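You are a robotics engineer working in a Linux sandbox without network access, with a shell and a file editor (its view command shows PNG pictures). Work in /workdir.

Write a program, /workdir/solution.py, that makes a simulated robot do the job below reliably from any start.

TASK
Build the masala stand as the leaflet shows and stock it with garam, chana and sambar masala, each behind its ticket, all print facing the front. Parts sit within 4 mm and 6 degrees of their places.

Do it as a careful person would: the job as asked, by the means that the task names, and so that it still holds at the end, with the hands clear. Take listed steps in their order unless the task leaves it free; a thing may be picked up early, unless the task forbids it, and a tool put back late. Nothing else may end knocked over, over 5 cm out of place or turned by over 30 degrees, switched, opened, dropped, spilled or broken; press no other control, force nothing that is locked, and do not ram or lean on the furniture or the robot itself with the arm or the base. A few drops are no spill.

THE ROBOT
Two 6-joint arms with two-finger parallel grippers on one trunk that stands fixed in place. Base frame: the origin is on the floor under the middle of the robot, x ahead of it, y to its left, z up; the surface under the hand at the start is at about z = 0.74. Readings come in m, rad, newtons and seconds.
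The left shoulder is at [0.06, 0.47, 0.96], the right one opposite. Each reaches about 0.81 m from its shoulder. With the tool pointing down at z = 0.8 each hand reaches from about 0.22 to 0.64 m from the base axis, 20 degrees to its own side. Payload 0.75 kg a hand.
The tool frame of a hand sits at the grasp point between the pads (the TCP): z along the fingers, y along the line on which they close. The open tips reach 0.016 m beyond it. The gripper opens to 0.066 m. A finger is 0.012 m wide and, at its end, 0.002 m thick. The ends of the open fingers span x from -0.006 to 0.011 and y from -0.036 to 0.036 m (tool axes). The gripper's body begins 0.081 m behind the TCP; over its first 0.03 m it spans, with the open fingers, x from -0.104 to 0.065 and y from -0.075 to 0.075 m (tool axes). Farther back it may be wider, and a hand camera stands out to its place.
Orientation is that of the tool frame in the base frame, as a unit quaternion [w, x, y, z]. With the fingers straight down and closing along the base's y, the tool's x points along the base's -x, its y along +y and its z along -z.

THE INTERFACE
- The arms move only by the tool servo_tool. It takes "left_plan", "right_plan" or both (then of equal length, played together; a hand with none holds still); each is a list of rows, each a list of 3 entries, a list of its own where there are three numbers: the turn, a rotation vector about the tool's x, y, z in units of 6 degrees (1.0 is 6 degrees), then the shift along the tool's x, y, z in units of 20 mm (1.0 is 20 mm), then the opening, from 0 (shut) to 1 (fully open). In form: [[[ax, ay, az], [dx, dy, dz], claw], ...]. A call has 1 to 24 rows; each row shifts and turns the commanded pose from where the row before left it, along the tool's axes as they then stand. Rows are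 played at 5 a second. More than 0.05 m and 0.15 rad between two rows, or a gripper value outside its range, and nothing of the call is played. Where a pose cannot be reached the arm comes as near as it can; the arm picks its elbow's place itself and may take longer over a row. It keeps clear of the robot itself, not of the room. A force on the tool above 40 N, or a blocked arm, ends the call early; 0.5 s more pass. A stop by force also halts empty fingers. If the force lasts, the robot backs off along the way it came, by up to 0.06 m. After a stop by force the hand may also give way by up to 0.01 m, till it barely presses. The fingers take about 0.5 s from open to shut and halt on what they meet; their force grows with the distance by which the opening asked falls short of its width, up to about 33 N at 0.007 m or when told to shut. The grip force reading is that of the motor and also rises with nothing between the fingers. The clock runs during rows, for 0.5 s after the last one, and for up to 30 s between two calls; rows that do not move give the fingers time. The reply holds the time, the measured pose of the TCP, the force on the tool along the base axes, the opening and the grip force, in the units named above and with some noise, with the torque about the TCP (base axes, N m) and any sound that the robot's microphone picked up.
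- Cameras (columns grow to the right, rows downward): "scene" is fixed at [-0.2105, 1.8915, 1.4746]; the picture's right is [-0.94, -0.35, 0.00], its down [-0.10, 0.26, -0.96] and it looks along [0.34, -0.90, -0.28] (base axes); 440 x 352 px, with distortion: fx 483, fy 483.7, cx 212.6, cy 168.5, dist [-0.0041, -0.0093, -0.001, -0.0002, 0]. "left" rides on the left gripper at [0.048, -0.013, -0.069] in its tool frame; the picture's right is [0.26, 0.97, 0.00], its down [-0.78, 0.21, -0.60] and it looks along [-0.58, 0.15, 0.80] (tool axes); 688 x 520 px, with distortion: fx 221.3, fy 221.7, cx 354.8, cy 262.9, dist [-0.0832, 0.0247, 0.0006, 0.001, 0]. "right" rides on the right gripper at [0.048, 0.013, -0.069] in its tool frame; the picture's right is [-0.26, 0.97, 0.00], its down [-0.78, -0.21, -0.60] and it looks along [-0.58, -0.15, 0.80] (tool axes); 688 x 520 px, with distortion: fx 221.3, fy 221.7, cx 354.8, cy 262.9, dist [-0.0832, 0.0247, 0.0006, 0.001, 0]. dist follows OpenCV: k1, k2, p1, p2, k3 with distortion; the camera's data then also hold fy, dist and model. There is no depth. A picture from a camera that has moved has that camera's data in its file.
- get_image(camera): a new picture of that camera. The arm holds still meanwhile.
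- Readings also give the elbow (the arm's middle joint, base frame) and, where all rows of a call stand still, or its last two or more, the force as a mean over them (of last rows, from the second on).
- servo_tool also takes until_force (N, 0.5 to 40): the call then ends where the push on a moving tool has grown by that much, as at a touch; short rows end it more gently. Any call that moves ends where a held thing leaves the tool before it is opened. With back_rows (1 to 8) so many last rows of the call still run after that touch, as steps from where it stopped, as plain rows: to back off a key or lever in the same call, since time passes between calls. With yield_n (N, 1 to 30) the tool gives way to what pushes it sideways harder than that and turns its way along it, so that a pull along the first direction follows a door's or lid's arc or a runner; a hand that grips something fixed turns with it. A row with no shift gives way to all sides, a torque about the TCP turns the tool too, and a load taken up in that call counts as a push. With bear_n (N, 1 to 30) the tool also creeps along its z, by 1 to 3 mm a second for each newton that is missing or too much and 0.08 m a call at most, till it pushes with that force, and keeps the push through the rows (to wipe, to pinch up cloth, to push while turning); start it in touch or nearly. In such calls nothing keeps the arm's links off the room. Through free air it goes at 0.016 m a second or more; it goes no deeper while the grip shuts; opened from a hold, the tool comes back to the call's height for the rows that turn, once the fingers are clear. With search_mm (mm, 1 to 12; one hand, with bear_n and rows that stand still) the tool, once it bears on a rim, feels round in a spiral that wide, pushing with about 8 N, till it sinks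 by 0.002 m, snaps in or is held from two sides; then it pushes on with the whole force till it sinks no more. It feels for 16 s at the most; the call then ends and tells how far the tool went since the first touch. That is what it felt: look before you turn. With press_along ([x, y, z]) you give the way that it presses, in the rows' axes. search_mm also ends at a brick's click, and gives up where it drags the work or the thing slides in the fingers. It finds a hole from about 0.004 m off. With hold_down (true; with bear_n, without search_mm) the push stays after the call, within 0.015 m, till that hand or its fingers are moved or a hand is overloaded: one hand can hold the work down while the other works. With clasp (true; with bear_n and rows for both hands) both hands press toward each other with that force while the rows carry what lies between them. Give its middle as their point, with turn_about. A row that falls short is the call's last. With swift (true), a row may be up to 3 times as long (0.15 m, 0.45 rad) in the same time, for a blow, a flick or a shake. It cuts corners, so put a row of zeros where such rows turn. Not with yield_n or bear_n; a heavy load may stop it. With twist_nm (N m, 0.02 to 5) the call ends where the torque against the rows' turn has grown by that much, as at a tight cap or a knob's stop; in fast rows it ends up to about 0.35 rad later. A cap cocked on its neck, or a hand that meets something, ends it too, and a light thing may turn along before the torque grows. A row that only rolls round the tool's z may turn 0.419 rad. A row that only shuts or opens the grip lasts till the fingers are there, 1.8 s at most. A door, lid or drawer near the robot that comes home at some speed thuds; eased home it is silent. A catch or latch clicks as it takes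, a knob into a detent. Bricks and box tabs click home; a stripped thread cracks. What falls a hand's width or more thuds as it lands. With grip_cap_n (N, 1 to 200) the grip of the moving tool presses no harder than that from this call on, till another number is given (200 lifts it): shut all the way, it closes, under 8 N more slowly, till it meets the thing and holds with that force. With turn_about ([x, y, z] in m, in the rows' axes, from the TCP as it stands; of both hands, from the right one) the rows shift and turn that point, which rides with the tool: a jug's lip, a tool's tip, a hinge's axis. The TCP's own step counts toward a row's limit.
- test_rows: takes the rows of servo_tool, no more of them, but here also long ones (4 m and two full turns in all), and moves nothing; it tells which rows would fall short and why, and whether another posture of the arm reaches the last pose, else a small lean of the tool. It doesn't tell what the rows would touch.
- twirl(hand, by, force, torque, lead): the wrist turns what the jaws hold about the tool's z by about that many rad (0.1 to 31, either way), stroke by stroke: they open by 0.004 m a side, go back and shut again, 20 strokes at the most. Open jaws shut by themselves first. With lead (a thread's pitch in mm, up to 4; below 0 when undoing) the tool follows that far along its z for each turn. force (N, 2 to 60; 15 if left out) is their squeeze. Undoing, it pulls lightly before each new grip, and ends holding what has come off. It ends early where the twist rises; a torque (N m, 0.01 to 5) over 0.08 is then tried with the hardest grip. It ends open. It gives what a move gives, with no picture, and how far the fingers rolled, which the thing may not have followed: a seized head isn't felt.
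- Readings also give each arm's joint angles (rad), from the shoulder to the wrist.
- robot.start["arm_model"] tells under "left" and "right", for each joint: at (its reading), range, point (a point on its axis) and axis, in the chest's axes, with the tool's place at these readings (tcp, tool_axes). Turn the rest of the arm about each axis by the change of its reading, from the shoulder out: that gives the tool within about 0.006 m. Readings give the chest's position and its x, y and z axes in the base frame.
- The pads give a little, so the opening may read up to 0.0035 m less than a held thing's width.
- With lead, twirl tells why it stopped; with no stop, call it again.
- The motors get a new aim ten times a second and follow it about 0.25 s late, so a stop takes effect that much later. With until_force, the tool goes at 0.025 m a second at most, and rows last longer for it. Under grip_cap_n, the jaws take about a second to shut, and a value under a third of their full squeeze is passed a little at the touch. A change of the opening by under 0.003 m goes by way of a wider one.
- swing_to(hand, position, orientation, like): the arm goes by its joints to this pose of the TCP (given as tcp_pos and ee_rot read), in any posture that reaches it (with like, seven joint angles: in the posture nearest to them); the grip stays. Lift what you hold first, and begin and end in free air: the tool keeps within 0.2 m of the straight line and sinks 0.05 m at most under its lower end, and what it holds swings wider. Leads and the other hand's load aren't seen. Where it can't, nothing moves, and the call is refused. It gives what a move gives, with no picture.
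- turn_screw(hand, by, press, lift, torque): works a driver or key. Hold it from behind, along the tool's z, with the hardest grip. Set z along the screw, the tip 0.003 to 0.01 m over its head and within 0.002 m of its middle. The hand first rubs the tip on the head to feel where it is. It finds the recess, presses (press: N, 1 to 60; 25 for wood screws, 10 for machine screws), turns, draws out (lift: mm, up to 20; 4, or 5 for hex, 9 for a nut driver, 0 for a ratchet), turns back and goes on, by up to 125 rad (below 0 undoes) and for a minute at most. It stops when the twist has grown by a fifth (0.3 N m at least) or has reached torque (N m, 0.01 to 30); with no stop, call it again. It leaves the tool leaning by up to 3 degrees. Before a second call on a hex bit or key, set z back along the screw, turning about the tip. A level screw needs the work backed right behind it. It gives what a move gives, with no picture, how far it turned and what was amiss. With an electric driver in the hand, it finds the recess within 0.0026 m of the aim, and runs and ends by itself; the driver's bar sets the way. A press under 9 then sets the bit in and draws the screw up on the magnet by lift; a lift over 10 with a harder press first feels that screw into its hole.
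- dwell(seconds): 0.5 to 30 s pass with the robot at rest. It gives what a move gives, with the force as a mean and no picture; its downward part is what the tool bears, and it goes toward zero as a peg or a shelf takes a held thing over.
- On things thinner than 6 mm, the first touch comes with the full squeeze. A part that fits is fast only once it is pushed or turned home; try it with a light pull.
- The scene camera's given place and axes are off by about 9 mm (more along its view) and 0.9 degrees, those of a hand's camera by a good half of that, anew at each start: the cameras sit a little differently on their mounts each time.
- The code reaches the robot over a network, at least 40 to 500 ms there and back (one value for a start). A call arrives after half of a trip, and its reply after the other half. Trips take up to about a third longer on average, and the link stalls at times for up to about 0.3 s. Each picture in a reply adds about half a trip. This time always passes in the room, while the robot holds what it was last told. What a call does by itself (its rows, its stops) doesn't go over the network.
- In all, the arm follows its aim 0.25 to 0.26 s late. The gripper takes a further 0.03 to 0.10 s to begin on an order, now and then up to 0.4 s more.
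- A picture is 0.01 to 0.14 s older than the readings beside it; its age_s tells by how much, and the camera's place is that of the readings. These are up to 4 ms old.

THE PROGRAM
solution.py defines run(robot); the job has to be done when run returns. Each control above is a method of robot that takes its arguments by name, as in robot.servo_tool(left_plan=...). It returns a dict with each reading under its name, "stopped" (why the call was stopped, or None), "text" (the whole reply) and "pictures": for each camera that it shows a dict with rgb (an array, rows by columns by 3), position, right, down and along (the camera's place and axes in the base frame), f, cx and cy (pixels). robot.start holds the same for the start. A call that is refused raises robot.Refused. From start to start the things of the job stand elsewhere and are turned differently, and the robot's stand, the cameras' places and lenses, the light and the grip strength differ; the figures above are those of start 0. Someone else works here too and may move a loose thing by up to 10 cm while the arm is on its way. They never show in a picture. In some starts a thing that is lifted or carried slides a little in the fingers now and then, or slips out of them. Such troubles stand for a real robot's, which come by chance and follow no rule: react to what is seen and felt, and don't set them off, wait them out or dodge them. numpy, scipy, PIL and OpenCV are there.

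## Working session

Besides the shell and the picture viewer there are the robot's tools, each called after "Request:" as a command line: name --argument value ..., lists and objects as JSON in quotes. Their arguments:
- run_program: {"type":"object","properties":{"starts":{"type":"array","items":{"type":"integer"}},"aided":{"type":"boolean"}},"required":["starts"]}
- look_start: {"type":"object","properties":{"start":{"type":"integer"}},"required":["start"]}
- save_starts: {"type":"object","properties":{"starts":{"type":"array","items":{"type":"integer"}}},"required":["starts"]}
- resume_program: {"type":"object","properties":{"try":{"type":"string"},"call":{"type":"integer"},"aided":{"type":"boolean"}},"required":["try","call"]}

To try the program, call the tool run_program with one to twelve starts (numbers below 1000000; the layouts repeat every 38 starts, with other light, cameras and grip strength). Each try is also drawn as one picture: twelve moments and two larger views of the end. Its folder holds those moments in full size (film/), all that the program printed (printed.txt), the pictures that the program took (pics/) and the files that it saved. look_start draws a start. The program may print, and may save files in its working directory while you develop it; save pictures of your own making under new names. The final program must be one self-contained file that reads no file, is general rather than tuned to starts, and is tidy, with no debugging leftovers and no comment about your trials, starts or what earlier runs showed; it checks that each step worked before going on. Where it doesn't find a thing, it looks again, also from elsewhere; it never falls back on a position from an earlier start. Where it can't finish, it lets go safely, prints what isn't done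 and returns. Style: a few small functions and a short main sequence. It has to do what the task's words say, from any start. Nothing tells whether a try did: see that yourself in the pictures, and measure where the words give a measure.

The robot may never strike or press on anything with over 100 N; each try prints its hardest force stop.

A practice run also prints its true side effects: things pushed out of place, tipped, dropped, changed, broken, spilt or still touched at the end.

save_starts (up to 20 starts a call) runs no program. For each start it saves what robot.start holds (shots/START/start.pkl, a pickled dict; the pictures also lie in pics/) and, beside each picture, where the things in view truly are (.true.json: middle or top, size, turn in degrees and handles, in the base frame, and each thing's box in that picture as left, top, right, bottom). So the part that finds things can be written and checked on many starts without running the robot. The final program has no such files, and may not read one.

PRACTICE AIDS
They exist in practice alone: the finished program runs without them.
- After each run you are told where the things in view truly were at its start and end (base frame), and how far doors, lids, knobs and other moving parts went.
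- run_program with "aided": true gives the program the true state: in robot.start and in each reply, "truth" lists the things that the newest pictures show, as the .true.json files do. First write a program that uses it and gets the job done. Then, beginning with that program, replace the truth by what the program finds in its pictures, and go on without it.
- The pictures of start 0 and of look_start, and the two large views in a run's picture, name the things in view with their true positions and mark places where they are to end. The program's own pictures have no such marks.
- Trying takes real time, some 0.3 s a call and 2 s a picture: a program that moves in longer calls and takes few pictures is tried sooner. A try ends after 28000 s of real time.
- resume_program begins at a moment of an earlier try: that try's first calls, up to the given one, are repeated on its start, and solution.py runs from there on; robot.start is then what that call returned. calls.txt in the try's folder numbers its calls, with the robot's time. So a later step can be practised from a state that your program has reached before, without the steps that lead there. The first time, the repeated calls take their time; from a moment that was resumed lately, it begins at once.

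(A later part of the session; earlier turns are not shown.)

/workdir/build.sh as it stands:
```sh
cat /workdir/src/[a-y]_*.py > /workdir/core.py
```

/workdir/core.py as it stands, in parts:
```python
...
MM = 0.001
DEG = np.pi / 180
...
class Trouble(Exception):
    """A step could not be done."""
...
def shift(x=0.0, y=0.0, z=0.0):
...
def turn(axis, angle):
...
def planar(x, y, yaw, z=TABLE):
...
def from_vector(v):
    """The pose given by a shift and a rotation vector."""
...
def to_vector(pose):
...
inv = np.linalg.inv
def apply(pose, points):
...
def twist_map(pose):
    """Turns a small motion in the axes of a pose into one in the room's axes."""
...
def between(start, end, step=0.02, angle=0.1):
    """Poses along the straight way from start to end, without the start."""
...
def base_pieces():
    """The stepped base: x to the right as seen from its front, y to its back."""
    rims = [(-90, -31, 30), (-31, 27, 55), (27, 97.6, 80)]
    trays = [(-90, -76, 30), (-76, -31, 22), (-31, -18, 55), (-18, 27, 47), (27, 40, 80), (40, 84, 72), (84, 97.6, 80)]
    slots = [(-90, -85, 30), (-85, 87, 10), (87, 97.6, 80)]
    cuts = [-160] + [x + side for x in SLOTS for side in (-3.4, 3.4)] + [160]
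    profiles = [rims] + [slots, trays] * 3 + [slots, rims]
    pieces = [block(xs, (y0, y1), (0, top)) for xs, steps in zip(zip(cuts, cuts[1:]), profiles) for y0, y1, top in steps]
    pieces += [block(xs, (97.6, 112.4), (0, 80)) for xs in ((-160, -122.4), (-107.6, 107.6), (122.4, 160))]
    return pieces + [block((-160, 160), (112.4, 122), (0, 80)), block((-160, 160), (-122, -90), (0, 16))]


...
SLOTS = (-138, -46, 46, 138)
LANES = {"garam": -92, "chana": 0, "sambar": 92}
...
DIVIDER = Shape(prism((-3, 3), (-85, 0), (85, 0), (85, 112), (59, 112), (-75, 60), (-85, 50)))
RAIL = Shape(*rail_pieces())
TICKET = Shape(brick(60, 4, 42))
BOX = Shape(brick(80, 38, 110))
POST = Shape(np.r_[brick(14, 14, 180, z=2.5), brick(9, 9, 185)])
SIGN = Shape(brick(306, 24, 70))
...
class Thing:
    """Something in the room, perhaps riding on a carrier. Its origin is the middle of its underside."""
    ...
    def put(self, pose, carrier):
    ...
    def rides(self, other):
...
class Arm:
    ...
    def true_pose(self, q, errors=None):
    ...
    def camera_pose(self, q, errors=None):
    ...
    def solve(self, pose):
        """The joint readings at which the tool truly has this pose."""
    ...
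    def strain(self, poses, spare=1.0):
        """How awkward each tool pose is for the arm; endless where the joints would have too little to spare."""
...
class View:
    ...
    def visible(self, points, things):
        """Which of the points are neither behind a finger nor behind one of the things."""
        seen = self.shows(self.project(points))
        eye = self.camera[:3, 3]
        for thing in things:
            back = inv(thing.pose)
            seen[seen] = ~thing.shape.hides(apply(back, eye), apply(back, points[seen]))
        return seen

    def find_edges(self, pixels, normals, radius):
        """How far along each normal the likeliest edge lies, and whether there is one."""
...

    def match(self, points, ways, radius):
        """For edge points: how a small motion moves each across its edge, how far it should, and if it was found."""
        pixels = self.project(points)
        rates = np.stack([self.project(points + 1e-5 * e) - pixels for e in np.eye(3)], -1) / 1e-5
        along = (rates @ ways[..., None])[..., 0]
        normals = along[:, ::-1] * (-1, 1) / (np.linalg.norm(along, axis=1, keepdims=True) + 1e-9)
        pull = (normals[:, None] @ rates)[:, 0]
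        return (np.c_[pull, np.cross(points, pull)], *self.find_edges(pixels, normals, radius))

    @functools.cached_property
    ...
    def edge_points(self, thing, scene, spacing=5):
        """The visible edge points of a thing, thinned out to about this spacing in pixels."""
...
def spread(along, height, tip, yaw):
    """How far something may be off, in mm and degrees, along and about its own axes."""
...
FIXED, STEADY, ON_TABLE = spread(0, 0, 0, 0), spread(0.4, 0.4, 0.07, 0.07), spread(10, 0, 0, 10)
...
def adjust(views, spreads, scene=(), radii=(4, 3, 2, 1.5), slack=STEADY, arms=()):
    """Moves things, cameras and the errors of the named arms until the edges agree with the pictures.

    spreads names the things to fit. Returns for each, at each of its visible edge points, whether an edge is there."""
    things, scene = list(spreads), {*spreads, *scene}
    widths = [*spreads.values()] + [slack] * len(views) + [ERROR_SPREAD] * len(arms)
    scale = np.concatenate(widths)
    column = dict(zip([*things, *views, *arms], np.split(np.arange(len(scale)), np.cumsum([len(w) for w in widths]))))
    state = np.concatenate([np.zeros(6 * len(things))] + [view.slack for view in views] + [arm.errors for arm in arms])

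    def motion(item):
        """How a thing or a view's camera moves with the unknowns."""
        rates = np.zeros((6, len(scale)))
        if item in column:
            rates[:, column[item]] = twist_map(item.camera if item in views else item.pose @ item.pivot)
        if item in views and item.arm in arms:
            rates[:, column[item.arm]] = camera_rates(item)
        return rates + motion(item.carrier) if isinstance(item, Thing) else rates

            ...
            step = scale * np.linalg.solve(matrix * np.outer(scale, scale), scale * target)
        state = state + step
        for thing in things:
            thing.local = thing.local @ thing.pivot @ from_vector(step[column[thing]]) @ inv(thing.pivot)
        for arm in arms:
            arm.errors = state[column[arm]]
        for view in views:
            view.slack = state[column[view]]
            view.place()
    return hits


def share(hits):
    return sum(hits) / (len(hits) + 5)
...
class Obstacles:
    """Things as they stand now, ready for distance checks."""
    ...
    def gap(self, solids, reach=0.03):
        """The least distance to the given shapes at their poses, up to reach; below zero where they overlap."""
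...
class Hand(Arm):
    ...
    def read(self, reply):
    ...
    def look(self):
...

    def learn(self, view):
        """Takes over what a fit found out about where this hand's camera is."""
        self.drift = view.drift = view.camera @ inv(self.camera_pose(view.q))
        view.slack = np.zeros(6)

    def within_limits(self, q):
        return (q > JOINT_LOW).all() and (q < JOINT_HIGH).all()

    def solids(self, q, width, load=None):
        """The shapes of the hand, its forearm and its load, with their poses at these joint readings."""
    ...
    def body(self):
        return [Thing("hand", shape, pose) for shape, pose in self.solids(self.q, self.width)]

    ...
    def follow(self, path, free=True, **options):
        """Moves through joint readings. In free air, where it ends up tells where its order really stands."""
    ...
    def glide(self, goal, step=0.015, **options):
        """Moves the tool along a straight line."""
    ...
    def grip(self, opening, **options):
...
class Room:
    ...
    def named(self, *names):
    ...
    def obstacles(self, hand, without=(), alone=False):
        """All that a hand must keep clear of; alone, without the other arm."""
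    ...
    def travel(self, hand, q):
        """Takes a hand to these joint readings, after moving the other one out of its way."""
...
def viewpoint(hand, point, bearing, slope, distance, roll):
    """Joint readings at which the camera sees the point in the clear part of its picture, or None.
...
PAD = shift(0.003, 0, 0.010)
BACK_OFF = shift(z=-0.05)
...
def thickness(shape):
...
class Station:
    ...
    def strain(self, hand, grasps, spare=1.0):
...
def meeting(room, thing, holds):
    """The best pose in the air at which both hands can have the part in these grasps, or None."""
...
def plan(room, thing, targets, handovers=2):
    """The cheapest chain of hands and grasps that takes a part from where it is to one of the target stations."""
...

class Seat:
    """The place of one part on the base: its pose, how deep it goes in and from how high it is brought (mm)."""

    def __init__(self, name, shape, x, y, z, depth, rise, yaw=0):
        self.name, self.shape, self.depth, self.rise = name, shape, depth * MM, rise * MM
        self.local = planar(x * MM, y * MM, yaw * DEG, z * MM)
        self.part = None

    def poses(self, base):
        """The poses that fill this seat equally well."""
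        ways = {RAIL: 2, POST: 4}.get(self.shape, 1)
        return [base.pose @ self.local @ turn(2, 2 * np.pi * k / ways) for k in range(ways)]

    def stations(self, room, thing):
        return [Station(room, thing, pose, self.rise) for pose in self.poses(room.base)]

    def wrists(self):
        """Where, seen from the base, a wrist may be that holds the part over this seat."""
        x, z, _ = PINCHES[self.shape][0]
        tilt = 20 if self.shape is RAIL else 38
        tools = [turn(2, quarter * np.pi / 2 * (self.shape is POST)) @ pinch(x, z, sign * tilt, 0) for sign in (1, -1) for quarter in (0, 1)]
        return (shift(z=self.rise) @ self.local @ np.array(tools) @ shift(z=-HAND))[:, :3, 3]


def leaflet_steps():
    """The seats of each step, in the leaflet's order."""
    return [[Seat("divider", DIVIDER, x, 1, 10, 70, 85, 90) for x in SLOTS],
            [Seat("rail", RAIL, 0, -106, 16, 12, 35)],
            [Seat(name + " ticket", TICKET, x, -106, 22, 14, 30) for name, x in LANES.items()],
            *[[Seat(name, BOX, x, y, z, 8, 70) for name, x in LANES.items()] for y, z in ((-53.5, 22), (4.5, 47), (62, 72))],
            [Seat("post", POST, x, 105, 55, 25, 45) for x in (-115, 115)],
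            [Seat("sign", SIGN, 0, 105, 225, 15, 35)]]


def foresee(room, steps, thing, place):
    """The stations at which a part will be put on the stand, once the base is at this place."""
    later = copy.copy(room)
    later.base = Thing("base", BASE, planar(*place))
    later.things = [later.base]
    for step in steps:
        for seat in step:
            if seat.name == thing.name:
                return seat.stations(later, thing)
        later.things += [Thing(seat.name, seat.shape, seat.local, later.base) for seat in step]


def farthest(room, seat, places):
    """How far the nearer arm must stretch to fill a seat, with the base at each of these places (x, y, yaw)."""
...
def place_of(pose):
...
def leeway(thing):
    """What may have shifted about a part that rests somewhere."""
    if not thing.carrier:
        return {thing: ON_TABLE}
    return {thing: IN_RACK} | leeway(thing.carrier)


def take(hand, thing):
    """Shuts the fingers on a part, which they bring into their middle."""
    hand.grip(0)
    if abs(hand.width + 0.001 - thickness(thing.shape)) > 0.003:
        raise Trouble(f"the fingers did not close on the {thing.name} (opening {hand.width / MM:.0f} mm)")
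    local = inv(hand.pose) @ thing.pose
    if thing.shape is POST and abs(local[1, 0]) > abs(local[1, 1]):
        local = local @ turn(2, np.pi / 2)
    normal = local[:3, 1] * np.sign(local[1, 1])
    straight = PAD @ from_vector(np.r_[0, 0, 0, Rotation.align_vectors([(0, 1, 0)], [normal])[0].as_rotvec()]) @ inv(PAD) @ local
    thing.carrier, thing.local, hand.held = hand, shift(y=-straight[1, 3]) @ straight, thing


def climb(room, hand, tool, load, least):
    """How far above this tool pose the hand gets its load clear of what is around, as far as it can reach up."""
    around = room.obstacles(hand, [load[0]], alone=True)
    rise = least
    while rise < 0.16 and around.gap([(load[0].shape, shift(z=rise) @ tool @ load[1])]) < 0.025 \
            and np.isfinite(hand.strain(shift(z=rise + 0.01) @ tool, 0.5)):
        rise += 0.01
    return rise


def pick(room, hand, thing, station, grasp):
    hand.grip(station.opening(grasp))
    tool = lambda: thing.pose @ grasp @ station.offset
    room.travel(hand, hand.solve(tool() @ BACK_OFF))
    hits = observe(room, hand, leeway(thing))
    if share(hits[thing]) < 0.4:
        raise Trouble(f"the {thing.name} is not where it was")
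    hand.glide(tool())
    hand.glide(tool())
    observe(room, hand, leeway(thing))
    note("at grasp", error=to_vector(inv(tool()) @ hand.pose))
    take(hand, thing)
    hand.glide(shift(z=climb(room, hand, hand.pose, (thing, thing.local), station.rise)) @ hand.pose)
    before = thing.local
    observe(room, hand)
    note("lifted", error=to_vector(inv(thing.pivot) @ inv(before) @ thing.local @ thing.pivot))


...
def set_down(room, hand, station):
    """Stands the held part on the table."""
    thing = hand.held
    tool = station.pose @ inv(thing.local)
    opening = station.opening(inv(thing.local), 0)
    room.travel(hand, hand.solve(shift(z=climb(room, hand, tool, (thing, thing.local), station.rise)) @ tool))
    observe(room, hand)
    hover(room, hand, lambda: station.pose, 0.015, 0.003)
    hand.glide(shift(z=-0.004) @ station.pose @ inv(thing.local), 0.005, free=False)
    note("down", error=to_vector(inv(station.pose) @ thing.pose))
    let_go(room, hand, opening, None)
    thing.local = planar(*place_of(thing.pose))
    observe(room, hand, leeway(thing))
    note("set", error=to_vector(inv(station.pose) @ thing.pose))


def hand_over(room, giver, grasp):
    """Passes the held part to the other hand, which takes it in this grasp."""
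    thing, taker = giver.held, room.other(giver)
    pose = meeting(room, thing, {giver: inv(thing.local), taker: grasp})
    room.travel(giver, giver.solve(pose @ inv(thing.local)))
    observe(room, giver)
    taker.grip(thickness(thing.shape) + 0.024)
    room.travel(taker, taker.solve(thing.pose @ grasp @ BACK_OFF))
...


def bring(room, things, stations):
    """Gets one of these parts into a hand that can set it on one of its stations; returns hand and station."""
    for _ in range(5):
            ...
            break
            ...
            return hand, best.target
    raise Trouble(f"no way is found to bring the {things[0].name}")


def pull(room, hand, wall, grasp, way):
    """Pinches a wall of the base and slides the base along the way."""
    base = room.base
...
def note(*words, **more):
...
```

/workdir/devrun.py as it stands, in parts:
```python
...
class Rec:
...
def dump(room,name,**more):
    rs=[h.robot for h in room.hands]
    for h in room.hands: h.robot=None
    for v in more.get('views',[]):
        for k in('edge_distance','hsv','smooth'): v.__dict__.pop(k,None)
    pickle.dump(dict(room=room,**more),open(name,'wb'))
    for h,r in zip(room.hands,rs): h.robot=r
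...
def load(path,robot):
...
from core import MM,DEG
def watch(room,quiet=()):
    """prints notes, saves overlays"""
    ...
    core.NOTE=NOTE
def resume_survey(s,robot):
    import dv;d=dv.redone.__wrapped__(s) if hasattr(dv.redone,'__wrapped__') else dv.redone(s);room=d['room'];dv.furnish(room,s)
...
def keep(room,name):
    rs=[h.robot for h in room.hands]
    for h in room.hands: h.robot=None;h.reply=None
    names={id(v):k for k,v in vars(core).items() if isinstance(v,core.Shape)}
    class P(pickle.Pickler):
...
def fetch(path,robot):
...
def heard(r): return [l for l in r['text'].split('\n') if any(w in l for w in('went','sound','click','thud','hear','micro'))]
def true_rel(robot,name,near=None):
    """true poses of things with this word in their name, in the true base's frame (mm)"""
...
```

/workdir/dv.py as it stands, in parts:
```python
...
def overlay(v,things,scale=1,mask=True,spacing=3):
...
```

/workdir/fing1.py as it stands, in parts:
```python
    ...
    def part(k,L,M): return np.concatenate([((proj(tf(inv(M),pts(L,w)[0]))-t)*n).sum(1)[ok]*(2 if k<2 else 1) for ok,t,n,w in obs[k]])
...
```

View /workdir/v/a.png

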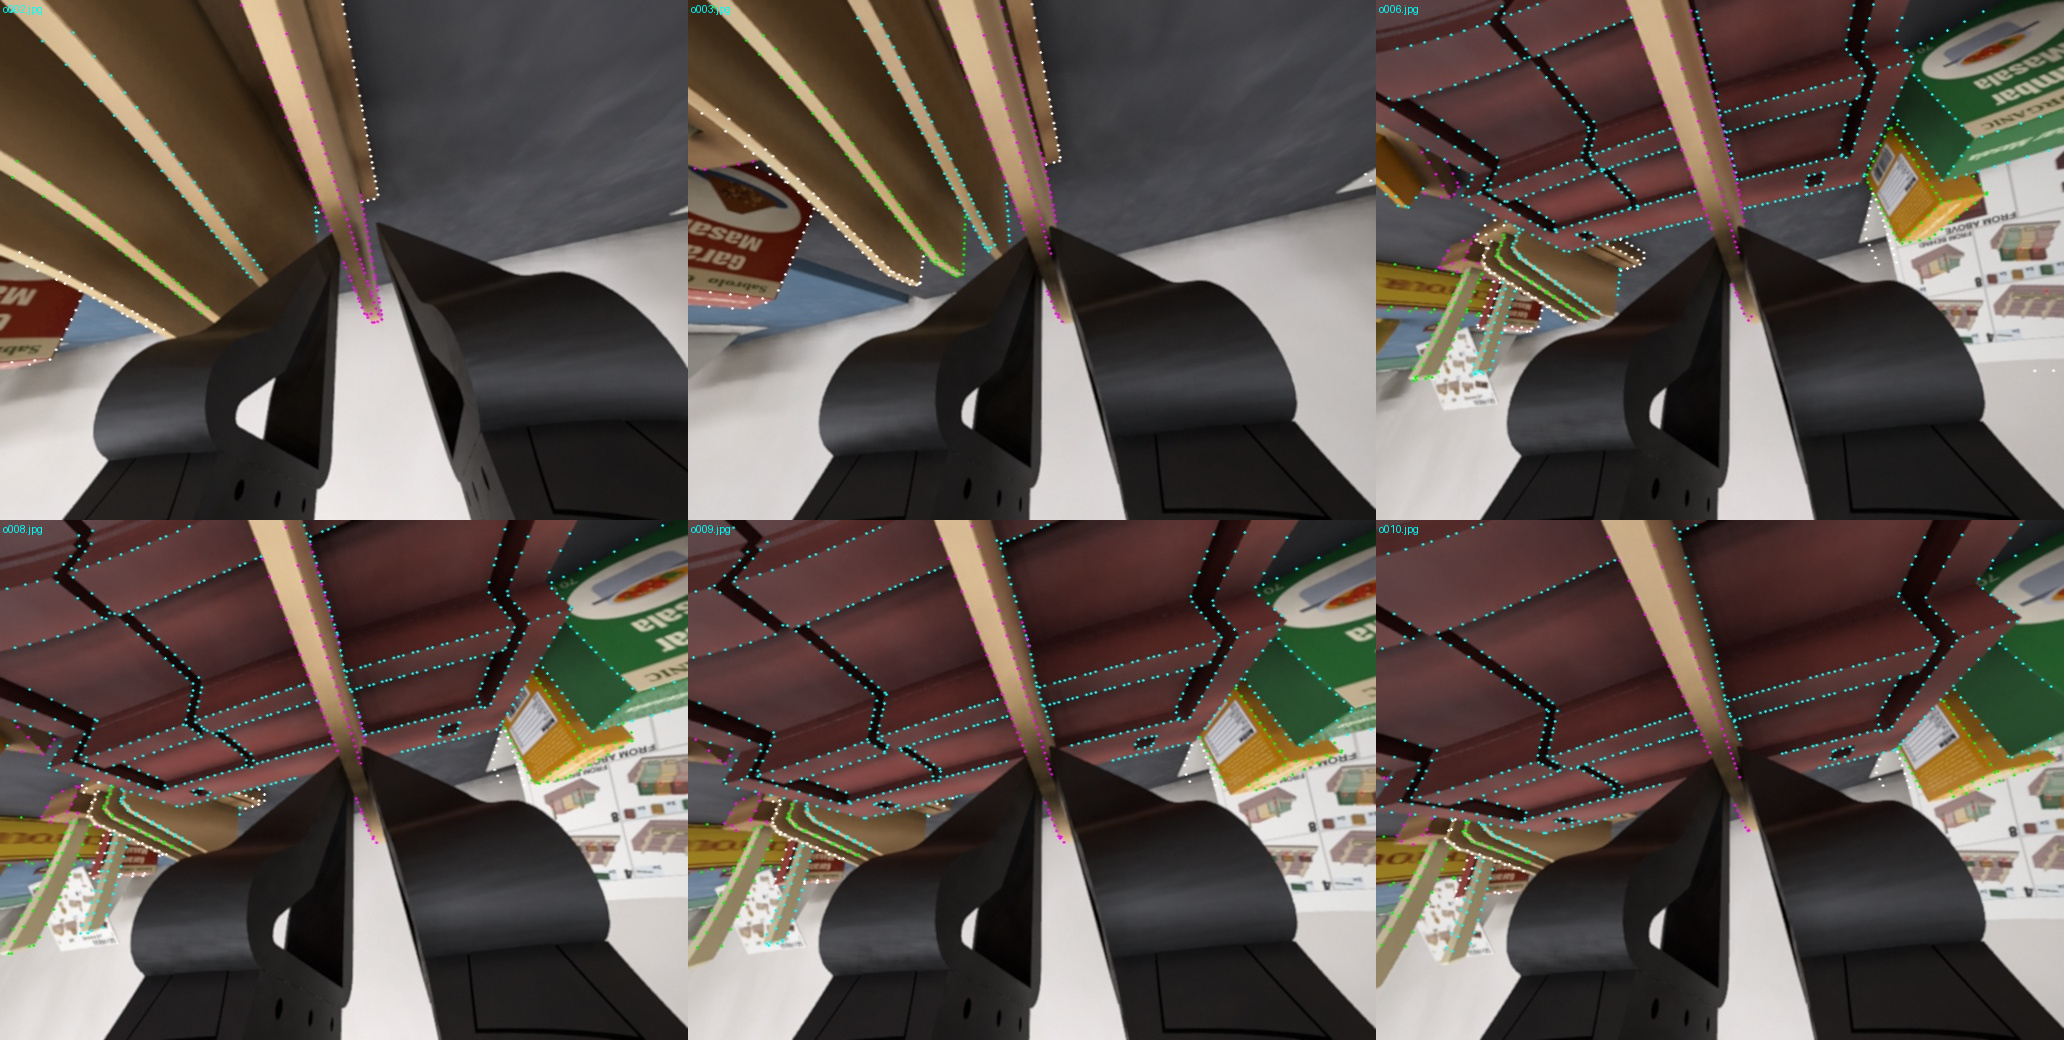

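```bash
cd /workdir; python - <<'E'
import re
def sub(f,a,b):
    s=open(f).read();assert a in s,(f,a);open(f,'w').write(s.replace(a,b,1))
# held things ride on the hand's newest view
sub('src/e_fit.py','''    state = np.concatenate([np.zeros(6 * len(things))] + [view.slack for view in views] + [arm.errors for arm in arms])
''','''    state = np.concatenate([np.zeros(6 * len(things))] + [view.slack for view in views] + [arm.errors for arm in arms])
    present = {view.arm: view for view in views if view.q is view.arm.q}
''')
sub('src/e_fit.py','''        rates = np.zeros((6, len(scale)))
        if item in column:
''','''        rates, item = np.zeros((6, len(scale))), present.get(item, item)
        if item in column:
''')
sub('src/e_fit.py','''            view.place()
    return hits
''','''            view.place()
        for arm, view in present.items():
            arm.drift = view.camera @ inv(arm.camera_pose(view.q))
    return hits
''')
s=open('src/g_hand.py').read()
a=s.index('    def learn(');b=s.index('    def within_limits');s=s[:a]+s[b:]
s=s.replace('''        view.place()
        return view
''','''        view.place()
        self.view = view
        return view
''')
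open('src/g_hand.py','w').write(s)
sub('src/b_shapes.py','(-85, 87, 10)','(-85, 87, 12)')
E
cat > src/k_act.py <<'E'
# ---------------------------------------------------------------- watching

ADRIFT = spread(2.5, 2.5, 0.5, 0.5)
IN_GRIP = np.r_[0.003, 0.0005, 0.003, np.array([0.7, 3, 0.7]) * DEG]
IN_RACK = spread(0.5, 0.1, 0.7, 0.5)
IN_SEAT = spread(2, 2, 2, 1.5)
COARSE = (8, 6, 4, 3, 2, 1.5)


def observe(room, hands, spreads=None, landmarks=None):
    """Takes a picture with each hand and fits the hands, their loads and the named things; the landmarks stay put."""
    views = [hand.look() for hand in hands]
    scene = room.things + [part for hand in room.hands if hands != [hand] for part in hand.body()]
    if landmarks is None:
        landmarks = [thing for thing in room.things if thing.carrier not in room.hands and thing.name != "leaflet"
                     and any(np.linalg.norm(thing.pose[:3, 3] - view.camera[:3, 3]) < 0.6 for view in views)]
    loads = {hand.held: IN_GRIP for hand in hands if hand.held}
    hits = adjust(views, dict.fromkeys(landmarks, FIXED) | loads | (spreads or {}), scene, COARSE, ADRIFT)
    note("observe", views=views, room=room, hits=hits)
    return hits


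def leeway(thing):
    """What may have shifted about a part that rests somewhere."""
    if not thing.carrier:
        return {thing: ON_TABLE}
    return {thing: IN_RACK} | leeway(thing.carrier)


def clearness(view, thing, scene):
    """How well a view fixes the thing within the plane of its broad face."""
    points, ways = view.edge_points(thing, scene)
    if len(points) < 10:
        return 0
    rows = view.edge_rates(points, ways)[0] @ twist_map(thing.pose @ shift(z=0.02))[:, [0, 2, 4]] / (1, 1, thing.shape.high[0] + 0.03)
    return np.sqrt(np.linalg.eigvalsh(rows.T @ rows)[0].clip(0)) * MM


def witness(room, hand, thing, lowest):
    """Sends the other hand to where it sees the thing from the side, on its way down to the lowest pose."""
    other = room.other(hand)
    low = Thing(thing.name, thing.shape, lowest)
    later = [Thing("hand", *solid) for solid in hand.solids(hand.solve(lowest @ inv(thing.pose) @ hand.pose), hand.width)]
    scene = [each for each in room.things if each is not thing] + later
    around = Obstacles(room.fixtures + room.things + later + hand.body())
    point = apply(between(lowest, thing.pose, 1, 3)[0] @ shift(z=-0.02), thing.shape.high * (0, 0, 0.5))
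    stances = [viewpoint(other, point, bearing, slope, distance, 0) for bearing in range(-75, 76, 25) for slope in (35, 50, 65) for distance in (0.22, 0.3, 0.4)]
    view, options = copy.copy(other.view), []
    view.drift, view.slack = np.eye(4), np.zeros(6)
    for view.q in [other.q] + [q for q in stances if q is not None]:
        if around.gap(other.solids(view.q, other.width), 0.05) >= 0.05:
            view.place()
            options.append((min(clearness(view, low, scene), 2.5) - 0.1 * np.abs(view.q - other.q).max(), view.q))
    score, q = max(options, key=lambda option: option[0])
    note(f"witness {score:.2f} of {len(options)}")
    if q is not other.q:
        room.travel(other, q)


# ---------------------------------------------------------------- handling parts

def take(hand, thing):
    """Shuts the fingers on a part, which they bring into their middle."""
    hand.grip(0)
    if abs(hand.width + 0.001 - thickness(thing.shape)) > 0.003:
        raise Trouble(f"the fingers did not close on the {thing.name} (opening {hand.width / MM:.0f} mm)")
    local = inv(hand.pose) @ thing.pose
    if thing.shape is POST and abs(local[1, 0]) > abs(local[1, 1]):
        local = local @ turn(2, np.pi / 2)
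    normal = local[:3, 1] * np.sign(local[1, 1])
    straight = PAD @ from_vector(np.r_[0, 0, 0, Rotation.align_vectors([(0, 1, 0)], [normal])[0].as_rotvec()]) @ inv(PAD) @ local
    thing.carrier, thing.local, hand.held = hand, shift(y=-straight[1, 3]) @ straight, thing


def climb(room, hand, tool, load, least):
    """How far above this tool pose the hand gets its load clear of what is around, as far as it can reach up."""
    around = room.obstacles(hand, [load[0]], alone=True)
    rise = least
    while rise < 0.16 and around.gap([(load[0].shape, shift(z=rise) @ tool @ load[1])]) < 0.025 \
            and np.isfinite(hand.strain(shift(z=rise + 0.01) @ tool, 0.5)):
        rise += 0.01
    return rise


def pick(room, hand, thing, station, grasp):
    hand.grip(station.opening(grasp))
    tool = lambda: thing.pose @ grasp @ station.offset
    room.travel(hand, hand.solve(tool() @ BACK_OFF))
    hits = observe(room, [hand], leeway(thing))
    if share(hits[thing]) < 0.4:
        raise Trouble(f"the {thing.name} is not where it was")
    hand.glide(tool())
    hand.glide(tool())
    observe(room, [hand], leeway(thing))
    note("at grasp", error=to_vector(inv(tool()) @ hand.pose))
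    take(hand, thing)
    hand.glide(shift(z=climb(room, hand, hand.pose, (thing, thing.local), station.rise)) @ hand.pose)


def carry(room, hand, station):
    thing = hand.held
    tool = station.pose @ inv(thing.local)
    room.travel(hand, hand.solve(shift(z=climb(room, hand, tool, (thing, thing.local), station.rise)) @ tool))


def let_go(room, hand, opening, carrier):
    thing = hand.held
    thing.put(thing.pose, carrier)
    hand.grip(opening)
    hand.held = None
    hand.glide(hand.pose @ BACK_OFF)


def set_down(room, hand, station):
    """Stands the held part on the table."""
    thing = hand.held
    opening = station.opening(inv(thing.local), 0)
    carry(room, hand, station)
    observe(room, [hand])
    hand.glide(shift(z=0.015) @ station.pose @ inv(thing.local))
    hand.glide(shift(z=-0.004) @ station.pose @ inv(thing.local), 0.005, free=False)
    note("down", error=to_vector(inv(station.pose) @ thing.pose))
    let_go(room, hand, opening, None)
    thing.local = planar(*place_of(thing.pose))
    observe(room, [hand], leeway(thing))
    note("set", error=to_vector(inv(station.pose) @ thing.pose))


def hand_over(room, giver, grasp):
    """Passes the held part to the other hand, which takes it in this grasp."""
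    thing, taker = giver.held, room.other(giver)
    pose = meeting(room, thing, {giver: inv(thing.local), taker: grasp})
    room.travel(giver, giver.solve(pose @ inv(thing.local)))
    observe(room, [giver])
    taker.grip(thickness(thing.shape) + 0.024)
    room.travel(taker, taker.solve(thing.pose @ grasp @ BACK_OFF))
    for last in (BACK_OFF, np.eye(4), np.eye(4)):
        taker.glide(thing.pose @ grasp @ last)
        observe(room, [taker], landmarks=[thing])
        note("meet", error=to_vector(inv(thing.pose @ grasp @ last) @ taker.pose))
    take(taker, thing)
    giver.grip(thickness(thing.shape) + 0.024)
    giver.held = None
    giver.glide(giver.pose @ BACK_OFF)


def bring(room, things, stations):
    """Gets one of these parts into a hand that can set it on one of its stations; returns hand and station."""
    for _ in range(5):
        things = [thing for thing in things if thing.carrier in room.hands] or things
        best = min((plan(room, thing, stations(thing)) for thing in things), key=lambda option: option.cost)
        if not best.chain:
            break
        note("plan " + best.thing.name + " " + "".join(hand.name[0] for hand, _ in best.chain), chain=best.chain)
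        hand, grasp = best.chain[0]
        if best.source:
            pick(room, hand, best.thing, best.source, grasp)
        elif len(best.chain) > 1:
            hand_over(room, hand, best.chain[1][1])
        else:
            return hand, best.target
    raise Trouble(f"no way is found to bring the {things[0].name}")


def pull(room, hand, wall, grasp, way):
    """Pinches a wall of the base and slides the base along the way."""
    base = room.base
    hand.grip(wall[3] * MM + 0.02)
    room.travel(hand, hand.solve(shift(z=0.05) @ base.pose @ grasp))
    for height in (0.05, 0.012):
        hand.glide(shift(z=height) @ base.pose @ grasp)
        observe(room, [hand], leeway(base))
    hand.glide(shift(z=-0.004) @ base.pose @ grasp, 0.004, free=False)
    hand.grip(0)
    lag = np.zeros(3)
    for place in [*way[1::2], way[-1]]:
        goal = planar(*place) @ grasp
        start = hand.pose
        hand.glide(shift(*lag) @ shift(z=-0.003) @ goal, 0.006, free=False)
        base.local = planar(*place_of(hand.pose @ inv(start) @ base.pose))
        observe(room, [hand], leeway(base))
        note("pulled", error=to_vector(inv(planar(*place)) @ base.pose))
    hand.glide(hand.pose, free=False)
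    hand.grip(wall[3] * MM + 0.02)
    hand.glide(shift(z=0.05) @ hand.pose)
    observe(room, [hand], leeway(base))


E
cat > src/l_seat.py <<'E'
# ---------------------------------------------------------------- seating parts

def sweep(hand, goal, top, bottom, size):
    """Lowers the held part from one height over its goal to another, swaying it so that it finds its way in."""
    phase = np.arange(1, 23) / 22 * 2 * np.pi
    sways = size * np.c_[0.8 * np.sin(phase), np.sin(3 * phase)]
    poses = [goal @ shift(x, y, z) @ inv(hand.held.local) for (x, y), z in zip(sways, np.interp(phase, (0, 1, 5), (top, top, bottom)))]
    hand.follow(hand.solve(inv(hand.drift) @ np.array(poses)), free=False)


def insert(room, hand, seat, station):
    thing, base = hand.held, room.base
    local = inv(base.pose) @ station.pose
    opening = station.opening(inv(thing.local), 0)
    goal = lambda height=0: base.pose @ local @ shift(x=seat.lead * (height > seat.depth - 0.008))
    error = lambda: to_vector(inv(goal()) @ thing.pose)
    stand = [other for other in room.things if other.rides(base)]
    carry(room, hand, station)
    witness(room, hand, thing, station.pose)
    observe(room, room.hands, leeway(base))
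    note("above", error=error())
    hand.glide(goal(1) @ shift(z=seat.depth + 0.006) @ inv(thing.local))
    observe(room, room.hands, landmarks=stand)
    note("hover", error=error())
    stuck = 0
    for _ in range(30):
        height = error()[2]
        if height < 0.002 or stuck > 5:
            break
        target = max(height - 0.009, -0.003)
        if stuck:
            sweep(hand, goal(height), height + 0.001, height - 0.007, 0.002 + 0.0005 * stuck)
        else:
            hand.glide(goal(height) @ shift(z=target) @ inv(thing.local), 0.003, free=False)
        note("sweep" if stuck else "down", error=error())
        stuck = stuck + 1 if error()[2] > height - 0.004 else 0
        if stuck:
            observe(room, room.hands, landmarks=stand)
            note("stuck", error=error())
    let_go(room, hand, opening, base)
    observe(room, room.hands, {thing: IN_SEAT}, stand)
    note("left", error=error())


E
python - <<'E'
def sub(f,a,b):
    s=open(f).read();assert a in s,(f,a);open(f,'w').write(s.replace(a,b,1))
import os;os.chdir('/workdir')
sub('src/d_view.py','''    def match(self, points, ways, radius):
        """For edge points: how a small motion moves each across its edge, how far it should, and if it was found."""
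        pixels''','''    def edge_rates(self, points, ways):
        """For edge points: how a small motion moves each across its edge, its pixel, and the edge's normal there."""
        pixels''')
sub('src/d_view.py','''        return (np.c_[pull, np.cross(points, pull)], *self.find_edges(pixels, normals, radius))
''','''        return np.c_[pull, np.cross(points, pull)], pixels, normals

    def match(self, points, ways, radius):
        rows, pixels, normals = self.edge_rates(points, ways)
        return (rows, *self.find_edges(pixels, normals, radius))
''')
sub('src/d_view.py','''        for thing in things:
            back = inv(thing.pose)
''','''        for thing in (thing for thing in things if thing.name != self.arm.name):
            back = inv(thing.pose)
''')
sub('src/g_hand.py','Thing("hand", shape, pose) for shape, pose in self.solids','Thing(self.name, shape, pose) for shape, pose in self.solids')
sub('src/k_act.py','''[part for hand in room.hands if hands != [hand] for part in hand.body()]''','''[part for hand in room.hands for part in hand.body()]''')
sub('src/j_stand.py','''depth, rise, yaw=0):
        self.name, self.shape, self.depth, self.rise = name, shape, depth * MM, rise * MM''','''depth, rise, yaw=0, lead=0):
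        self.name, self.shape, self.depth, self.rise, self.lead = name, shape, depth * MM, rise * MM, lead * MM''')
sub('src/j_stand.py','x, 1, 10, 70, 85, 90)','x, 1, 12, 68, 85, 90, -3)')
s=open('devrun.py').read()
a=s.index('def watch(');b=s.index('def resume_survey')
s=s[:a]+'''def watch(room,pics=True):
    """prints notes, saves overlays"""
    import dv;n=[0];t0=time.time()
    def NOTE(what,views=(),hits=None,error=None,chain=None,**k):
        robot=room.hands[0].robot;s=f'{len(robot.log)-1:3d} {what}'
        if views: n[0]+=1;s=f'{len(robot.log)-1:3d} o{n[0]}'
        for view in views:
            if pics: cv2.imwrite(f'o{n[0]:03d}{view.arm.name[0]}.jpg',dv.overlay(view,room.things,1,False,6)[::-1,::-1,::-1])
            d=core.to_vector(core.inv(view.arm.true_pose(view.q))@view.arm.pose)*1e3
            s+=f' {view.arm.name[0]} d{np.linalg.norm(d[:3]):.0f}/{np.linalg.norm(d[3:]):.0f}'
        if hits: s+=' '+' '.join(f'{t.name[:4]}{"*"*(t.carrier in room.hands)}:{core.share(h):.2f}/{len(h)}' for t,h in hits.items() if t.carrier in room.hands or t.name=='base' and len(h)>20 or len(h)>40 and core.share(h)<.5)
        if error is not None: s+=' '+' '.join(f'{x:.1f}' for x in error[:3]*1e3)+' | '+' '.join(f'{x:.1f}' for x in error[3:]/DEG)
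        if chain: s+=' '+' '.join(f'({(g@core.PAD)[0,3]*1e3:.0f},{(g@core.PAD)[2,3]*1e3:.0f},{np.degrees(np.arccos(-g[2,2])):.0f},cam{"up" if g[2,0]>0 else "dn"})' for h,g in chain)
        if error is not None: s+=' '+' '.join(f'{h.name[0]}:w{h.width*1e3:.1f} F'+','.join(f'{x:.0f}' for x in h.force) for h in room.hands if h.held or h.opening==0)
        if what in('hover','left','stuck') and k.get('name',1) and robot.log[-1][2].get('truth'): s+='  TRUE '+true_rel(robot,TRUEWORD[0])
        print(s,flush=True)
    core.NOTE=NOTE
TRUEWORD=['divider']
'''+s[b:]
s=s.replace('''    for h in room.hands: h.robot=None;h.reply=None
''','''    for h in room.hands:
        h.robot=None;h.reply=None
        for k in('edge_distance','hsv','smooth'): h.view.__dict__.pop(k,None)
''')
open('devrun.py','w').write(s)
E
sh build.sh; cat > solution.py <<'E'
import sys,time; sys.path.insert(0,'/workdir')
from core import *
from devrun import *
def run(robot):
    robot=Rec(robot);room=fetch('021_start6/pulled',robot);watch(room)
    try:
      for h in room.hands: h.look()
      steps=leaflet_steps()
      here=place_of(room.base.pose)[None]
      for seat in sorted(steps[0],key=lambda s:-farthest(room,s,here)[0]):
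        hand,station=bring(room,[t for t in room.named('divider') if t.carrier is not room.base],lambda t:seat.stations(room,t))
        insert(room,hand,seat,station)
      keep(room,'dividers')
    except Exception: traceback.print_exc()
    for n,k,r in robot.log:
        if r.get('stopped') or heard(r): print(r['stopped'],heard(r))
    print(' '*2500)
E
```

```text
(no output)
```

Request:
resume_program --try "021_start6" --call 137 --aided true

```text
start 6: the program ran to its end; ended at 516 s after 143 calls; force stops 0; side effects: none; picture: runs/026_start6/film.png
truly, at the start (base frame, m): stepped stand base middle [0.556, -0.064, 0.78], turned -94.0 degrees; lane divider middle [0.559, -0.287, 0.802], turned -94.0 degrees; lane divider middle [0.556, -0.323, 0.802], turned -94.0 degrees; lane divider middle [0.554, -0.359, 0.802], turned -94.0 degrees; lane divider middle [0.552, -0.395, 0.802], turned -94.0 degrees; header post middle [0.481, -0.467, 0.838], turned -97.0 degrees; header post middle [0.531, -0.473, 0.838], turned -97.0 degrees; header sign middle [0.351, -0.08, 0.775], turned -95.0 degrees; ticket rail middle [0.273, -0.039, 0.75], turned -88.0 degrees; price ticket middle [0.343, -0.312, 0.767], turned -63.0 degrees; price ticket middle [0.378, -0.294, 0.767], turned -63.0 degrees; price ticket middle [0.307, -0.331, 0.767], turned -63.0 degrees; organic chana masala box middle [0.294, 0.212, 0.795], turned -175.0 degrees; organic garam masala box middle [0.29, 0.399, 0.795], turned -109.0 degrees; organic sambar masala box middle [0.375, 0.421, 0.795], turned -101.0 degrees; organic garam masala box middle [0.46, 0.221, 0.795], turned -86.0 degrees
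truly, at the end (base frame, m): stepped stand base middle [0.409, -0.053, 0.78], turned -102.0 degrees; lane divider middle [0.421, -0.009, 0.808], turned -102.0 degrees; lane divider middle [0.381, -0.189, 0.808], turned -102.0 degrees; lane divider middle [0.4, -0.098, 0.808], turned -102.0 degrees; lane divider middle [0.439, 0.082, 0.808], turned -102.0 degrees; header post middle [0.481, -0.467, 0.838], turned -97.0 degrees; header post middle [0.531, -0.473, 0.838], turned -97.0 degrees; header sign middle [0.45, -0.631, 0.775], turned -179.0 degrees; ticket rail middle [0.487, 0.533, 0.75], turned 0.0 degrees; price ticket middle [0.343, -0.312, 0.767], turned -63.0 degrees; price ticket middle [0.378, -0.294, 0.767], turned -63.0 degrees; price ticket middle [0.307, -0.331, 0.767], turned -63.0 degrees; organic chana masala box middle [0.294, 0.212, 0.795], turned -175.0 degrees; organic garam masala box middle [0.29, 0.399, 0.795], turned -109.0 degrees; organic sambar masala box middle [0.375, 0.421, 0.795], turned -101.0 degrees; organic garam masala box middle [0.46, 0.221, 0.795], turned -86.0 degrees
```

```bash
cd /workdir; cat runs/026_start6/printed.txt | cut -c1-220
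```

```text
  2 plan divider r (35,86,28,camdn)
  5 o1 r d2/10 
  8 o2 r d3/10 
  8 at grasp 2.8 0.8 -1.4 | 0.3 -0.7 -0.2 
 10 plan divider r (35,86,29,camdn)
 12 witness 1.91 of 12
 16 o3 l d1/5 r d1/1 base:0.93/715 divi*:0.66/181
 16 above -3.7 -3.0 95.0 | -0.3 -0.1 0.4 r:w5.0 F-5,-8,-1
 19 o4 l d1/6 r d1/1 base:0.92/711 divi*:0.68/183
 19 hover -1.2 -0.4 74.9 | -0.1 -1.4 0.3 r:w5.0 F1,2,2  TRUE divider(-46,-2) foot 85 top 202 yaw 0 tilt 2
 20 down -2.8 -0.8 63.0 | -0.2 -0.1 0.2 r:w5.0 F-4,-6,-1
 21 down -2.3 1.1 55.3 | 0.0 -0.0 0.1 r:w5.0 F0,1,1
 22 down -0.2 0.8 46.8 | -0.1 0.0 0.2 r:w5.0 F-1,-2,3
 23 down -0.1 1.0 39.1 | -0.2 0.0 0.2 r:w5.0 F1,2,2
 24 down -0.1 0.9 32.7 | -0.0 0.0 0.0 r:w5.0 F-0,1,4
 25 down 0.1 0.8 25.6 | 0.1 -0.0 0.0 r:w5.0 F0,2,2
 26 down 1.2 0.1 18.0 | -0.3 -0.2 0.0 r:w5.0 F0,0,2
 27 down 2.5 0.3 11.4 | -0.1 -0.2 -0.1 r:w5.0 F-0,1,3
 28 down 2.5 0.3 5.0 | -0.1 -0.2 -0.4 r:w5.0 F0,-0,2
 29 down 3.4 0.0 -0.9 | -0.3 -0.4 -0.1 r:w5.0 F-2,1,8
 33 o5 l d1/5 r d0/4 base:0.90/904
 33 left 1.4 -0.6 -0.2 | -0.1 -0.2 -0.1   TRUE divider(-46,3) foot 12 top 124 yaw 0 tilt 0
 33 plan divider rl (62,97,0,camdn) (35,86,60,camdn)
 37 o6 r d1/1 
 40 o7 r d2/6 
 40 at grasp 1.5 0.8 -1.0 | 0.1 -0.6 -0.0 
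 42 plan divider rl (62,98,1,camdn) (35,86,60,camdn)
 45 o8 r d2/3 base:0.93/284 divi*:0.94/98
 49 o9 l d3/11 divi*:0.75/102
 49 meet 2.1 -0.8 0.2 | -0.2 0.4 0.6 r:w4.8 F4,6,3
 51 o10 l d4/10 divi*:0.66/87
 51 meet 4.9 1.7 1.9 | 0.5 0.3 -0.3 r:w4.8 F4,6,3
 53 o11 l d4/9 divi*:0.74/83
 53 meet 3.8 0.4 3.6 | -0.1 0.4 -0.2 r:w4.8 F4,6,3
 56 plan divider l (37,81,60,camdn)
 60 witness 1.13 of 13
 64 o12 l d1/3 r d1/4 base:0.89/268 divi*:0.79/140
 64 above -3.6 0.4 94.3 | -0.4 0.2 -0.7 l:w5.0 F1,1,1
 67 o13 l d1/11 r d1/3 base:0.87/271 divi*:0.79/134
 67 hover -2.6 -1.3 76.7 | -0.3 -0.2 0.5 l:w5.0 F1,-0,0  TRUE divider(-46,3) foot 12 top 124 yaw 0 tilt 0; divider(-137,-1) foot 88 top 202 yaw 0 tilt 1
 68 down -4.0 -2.3 67.6 | -0.2 0.2 0.2 l:w5.0 F1,0,0
 69 down -0.9 -2.6 66.5 | -0.3 -0.6 -0.1 l:w5.0 F-1,2,8
 71 o14 l d1/11 r d1/4 base:0.86/264 divi*:0.69/118
 71 stuck -3.1 -1.7 67.5 | 0.1 0.4 -0.2 l:w5.0 F-1,2,8  TRUE divider(-46,3) foot 12 top 124 yaw 0 tilt 0; divider(-136,-1) foot 80 top 192 yaw 0 tilt 0
 72 sweep -2.1 -0.4 58.4 | 0.2 -0.0 0.2 l:w5.0 F0,-1,0
 73 down -1.9 0.9 46.5 | 0.5 0.4 0.1 l:w5.0 F-3,3,2
 74 down -0.2 -0.0 37.8 | 0.1 0.2 0.2 l:w5.0 F0,0,2
 75 down 0.2 0.2 28.7 | -0.0 0.1 0.2 l:w5.0 F0,-1,2
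 76 down -0.4 -0.1 19.1 | -0.1 0.3 -0.0 l:w5.0 F-1,0,0
 77 down -1.1 1.3 9.5 | 0.3 0.4 0.3 l:w5.0 F-1,1,2
 78 down -1.3 1.7 -0.4 | 0.3 0.4 0.3 l:w5.0 F-1,2,2
 82 o15 l d1/7 r d1/5 base:0.85/392
 82 left -1.4 0.9 -0.1 | 0.5 0.1 0.1   TRUE divider(-46,3) foot 12 top 124 yaw 0 tilt 0; divider(-138,1) foot 12 top 124 yaw 0 tilt 0
 82 plan divider r (35,86,10,camdn)
 86 o16 r d2/8 
 89 o17 r d2/11 
 89 at grasp 3.3 1.2 0.9 | -0.1 -0.3 -0.3 
 91 plan divider r (34,85,10,camdn)
 93 witness 1.65 of 11
 98 o18 l d1/5 r d0/2 base:0.86/606 divi*:0.72/184
 98 above 4.8 2.3 95.1 | -0.1 -0.6 -0.1 r:w5.0 F-4,-5,-1
101 o19 l d1/6 r d0/2 base:0.89/591 divi*:0.71/187
101 hover -1.5 -0.3 72.5 | -0.2 -0.2 0.0 r:w5.0 F5,7,0  TRUE divider(-46,3) foot 12 top 124 yaw 0 tilt 0; divider(46,-1) foot 83 top 198 yaw 0 tilt 1; divider(-138,1) foot 12 top 124 yaw 0 tilt 0
102 down -2.2 0.5 65.5 | 0.3 -0.1 -0.2 r:w5.0 F4,5,-1
103 down -2.9 0.4 57.9 | 0.3 -0.0 -0.3 r:w5.0 F1,1,2
104 down -0.4 0.2 49.4 | 0.1 0.1 0.0 r:w5.0 F-0,0,1
105 down 1.9 -0.5 42.4 | 0.0 -0.3 -0.0 r:w5.0 F1,2,1
106 down 1.8 0.1 34.4 | 0.1 -0.2 -0.1 r:w5.0 F1,-0,2
107 down 1.8 0.0 27.3 | 0.1 -0.2 -0.1 r:w5.0 F1,1,1
108 down 1.6 -0.1 20.0 | 0.1 -0.2 -0.2 r:w5.0 F1,1,1
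109 down 1.8 -0.1 12.2 | 0.1 -0.3 -0.2 r:w5.0 F2,2,1
110 down 2.0 -0.0 3.9 | 0.1 -0.3 -0.4 r:w5.0 F2,2,1
111 down 2.4 0.4 -0.4 | 0.3 -0.4 -0.2 r:w5.0 F1,1,3
115 o20 l d1/4 r d0/3 base:0.94/650
115 left 0.2 0.0 -0.4 | 0.1 -0.3 0.1   TRUE divider(-46,3) foot 12 top 124 yaw 0 tilt 0; divider(46,1) foot 12 top 124 yaw 0 tilt 0; divider(-138,1) foot 12 top 124 yaw 0 tilt 0
115 plan divider r (35,86,10,camdn)
118 o21 r d2/9 
121 o22 r d2/12 
121 at grasp 0.7 0.5 -0.4 | 0.1 -0.5 -0.1 
123 plan divider r (36,86,11,camdn)
124 witness 1.72 of 8
127 o23 l d1/3 r d0/1 base:0.82/463 divi*:0.78/191
127 above 1.7 -1.3 94.6 | -0.1 -1.1 -0.1 r:w5.2 F-1,0,1
130 o24 l d1/5 r d0/4 base:0.83/456 divi*:0.77/189
130 hover -0.7 -1.0 76.2 | -0.1 -0.4 -0.2 r:w5.2 F1,1,2  TRUE divider(-46,3) foot 12 top 124 yaw 0 tilt 0; divider(138,-1) foot 87 top 202 yaw -1 tilt 1; divider(46,1) foot 12 top 124 yaw 0 tilt 0; divider(-138,1) foot 1
131 down -4.0 0.7 66.5 | 0.1 0.2 0.1 r:w5.2 F0,1,2
132 down -3.9 1.0 57.5 | 0.2 0.2 0.4 r:w5.2 F0,-0,0
133 down -1.4 1.2 49.0 | 0.2 0.3 0.3 r:w5.2 F-1,-0,2
134 down -1.0 0.8 40.0 | 0.1 0.3 0.3 r:w5.2 F0,-0,2
135 down -1.0 0.8 31.4 | 0.1 0.3 0.2 r:w5.2 F1,0,2
136 down -0.9 0.5 22.9 | 0.1 0.3 0.2 r:w5.2 F0,0,3
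137 down 0.4 0.3 14.4 | -0.0 -0.0 0.1 r:w5.2 F1,-1,1
138 down 1.3 0.1 6.8 | -0.2 0.1 0.0 r:w5.2 F-0,-1,2
139 down 2.3 0.2 -0.4 | -0.1 -0.1 -0.1 r:w5.2 F1,-1,4
143 o25 l d1/4 r d1/5 base:0.89/464
143 left 0.7 -0.7 -0.5 | 0.0 -0.2 -0.0   TRUE divider(-46,3) foot 12 top 124 yaw 0 tilt 0; divider(139,1) foot 12 top 124 yaw 0 tilt 0; divider(46,1) foot 12 top 124 yaw 0 tilt 0; divider(-138,1) foot 12 top 124 yaw 0 ti
KEPT dividers at 143
                                                                                                                                                                                                                            
```

```bash
cd /workdir; python - <<'E'
def sub(f,a,b):
    s=open(f).read();assert a in s,(f,a);open(f,'w').write(s.replace(a,b,1))
s=open('src/j_stand.py').read()
a=s.index('class Seat:');b=s.index('    def poses(self, base)')
s=s[:a]+'''class Seat:
    """The place of one part on the base (mm), and how it goes in.

    It is brought from rise above, meets the stand at depth, is held back by lead till then and let go at drop."""

    def __init__(self, name, shape, x, y, z, depth, rise, yaw=0, lead=0, drop=0, bearers=()):
        self.name, self.shape, self.bearers, self.part = name, shape, bearers, None
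        self.depth, self.rise, self.lead, self.drop = np.array([depth, rise, lead, drop]) * MM
        self.local = planar(x * MM, y * MM, yaw * DEG, z * MM)

    def nearest(self, base, pose):
        return max(self.poses(base), key=lambda own: own[:3, 0] @ pose[:3, 0])

    def goal(self, base, pose):
        """Where a part that is near this pose has to go, given how the parts that bear it really sit."""
        own = self.nearest(base, pose)
        if not self.bearers:
            return own
        ends = apply(base.pose @ self.local, np.outer((-0.75, 0.75), (self.shape.high[0], 0, 0)) + (0, 0, self.depth))
        moved = np.array([apply(seat.part.pose @ inv(seat.nearest(base, seat.part.pose)), end) for seat, end in zip(self.bearers, ends)])
        twist = np.angle(complex(*(moved[1] - moved[0])[:2]) / complex(*(ends[1] - ends[0])[:2]))
        return shift(*(moved - ends).mean(0)[:2]) @ own @ turn(2, twist)

'''+s[b:]
a=s.index('def leaflet_steps');b=s.index('def foresee')
s=s[:a]+'''def leaflet_steps():
    """The seats of each step, in the leaflet's order."""
    rail = Seat("rail", RAIL, 0, -106, 16, 12, 35, drop=5)
    posts = [Seat("post", POST, x, 105, 55, 25, 45) for x in (-115, 115)]
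    return [[Seat("divider", DIVIDER, x, 2, 12, 68, 85, yaw=90, lead=-3) for x in SLOTS],
            [rail],
            [Seat(name + " ticket", TICKET, x, -106, 22, 14, 30, bearers=(rail, rail)) for name, x in LANES.items()],
            *[[Seat(name, BOX, x, y, z, 8, 70) for name, x in LANES.items()] for y, z in ((-53.5, 22), (4.5, 47), (62, 72))],
            posts,
            [Seat("sign", SIGN, 0, 105, 225, 15, 35, bearers=posts)]]


'''+s[b:]
open('src/j_stand.py','w').write(s)
sub('src/l_seat.py','''    local = inv(base.pose) @ station.pose
''','')
sub('src/l_seat.py','base.pose @ local @ shift','seat.goal(base, thing.pose) @ shift')
sub('src/l_seat.py','height < 0.002 or','height < seat.drop + 0.002 or')
sub('src/l_seat.py','height - 0.009, -0.003)','height - 0.009, seat.drop - 0.003)')
sub('src/l_seat.py','''    note("left"''','''    seat.part = thing
    note("left"''')
E
sh build.sh; cat > solution.py <<'E'
import sys,time; sys.path.insert(0,'/workdir')
from core import *
from devrun import *
def run(robot):
    robot=Rec(robot);room=fetch('021_start6/pulled',robot);watch(room)
    try:
      for h in room.hands: h.look()
      steps=leaflet_steps()
      here=place_of(room.base.pose)[None]
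      for step in (steps[1],steps[2],steps[6],steps[7]):
       for seat in sorted(step,key=lambda s:-farthest(room,s,here)[0]):
        TRUEWORD[0]=seat.name.split()[-1]
        hand,station=bring(room,[t for t in room.named(seat.name) if t.carrier is not room.base],lambda t:seat.stations(room,t))
        insert(room,hand,seat,station)
    except Exception: traceback.print_exc()
    for n,k,r in robot.log:
        if r.get('stopped') or heard(r): print(r['stopped'],heard(r))
    print(' '*2500)
E
```

```text
(no output)
```

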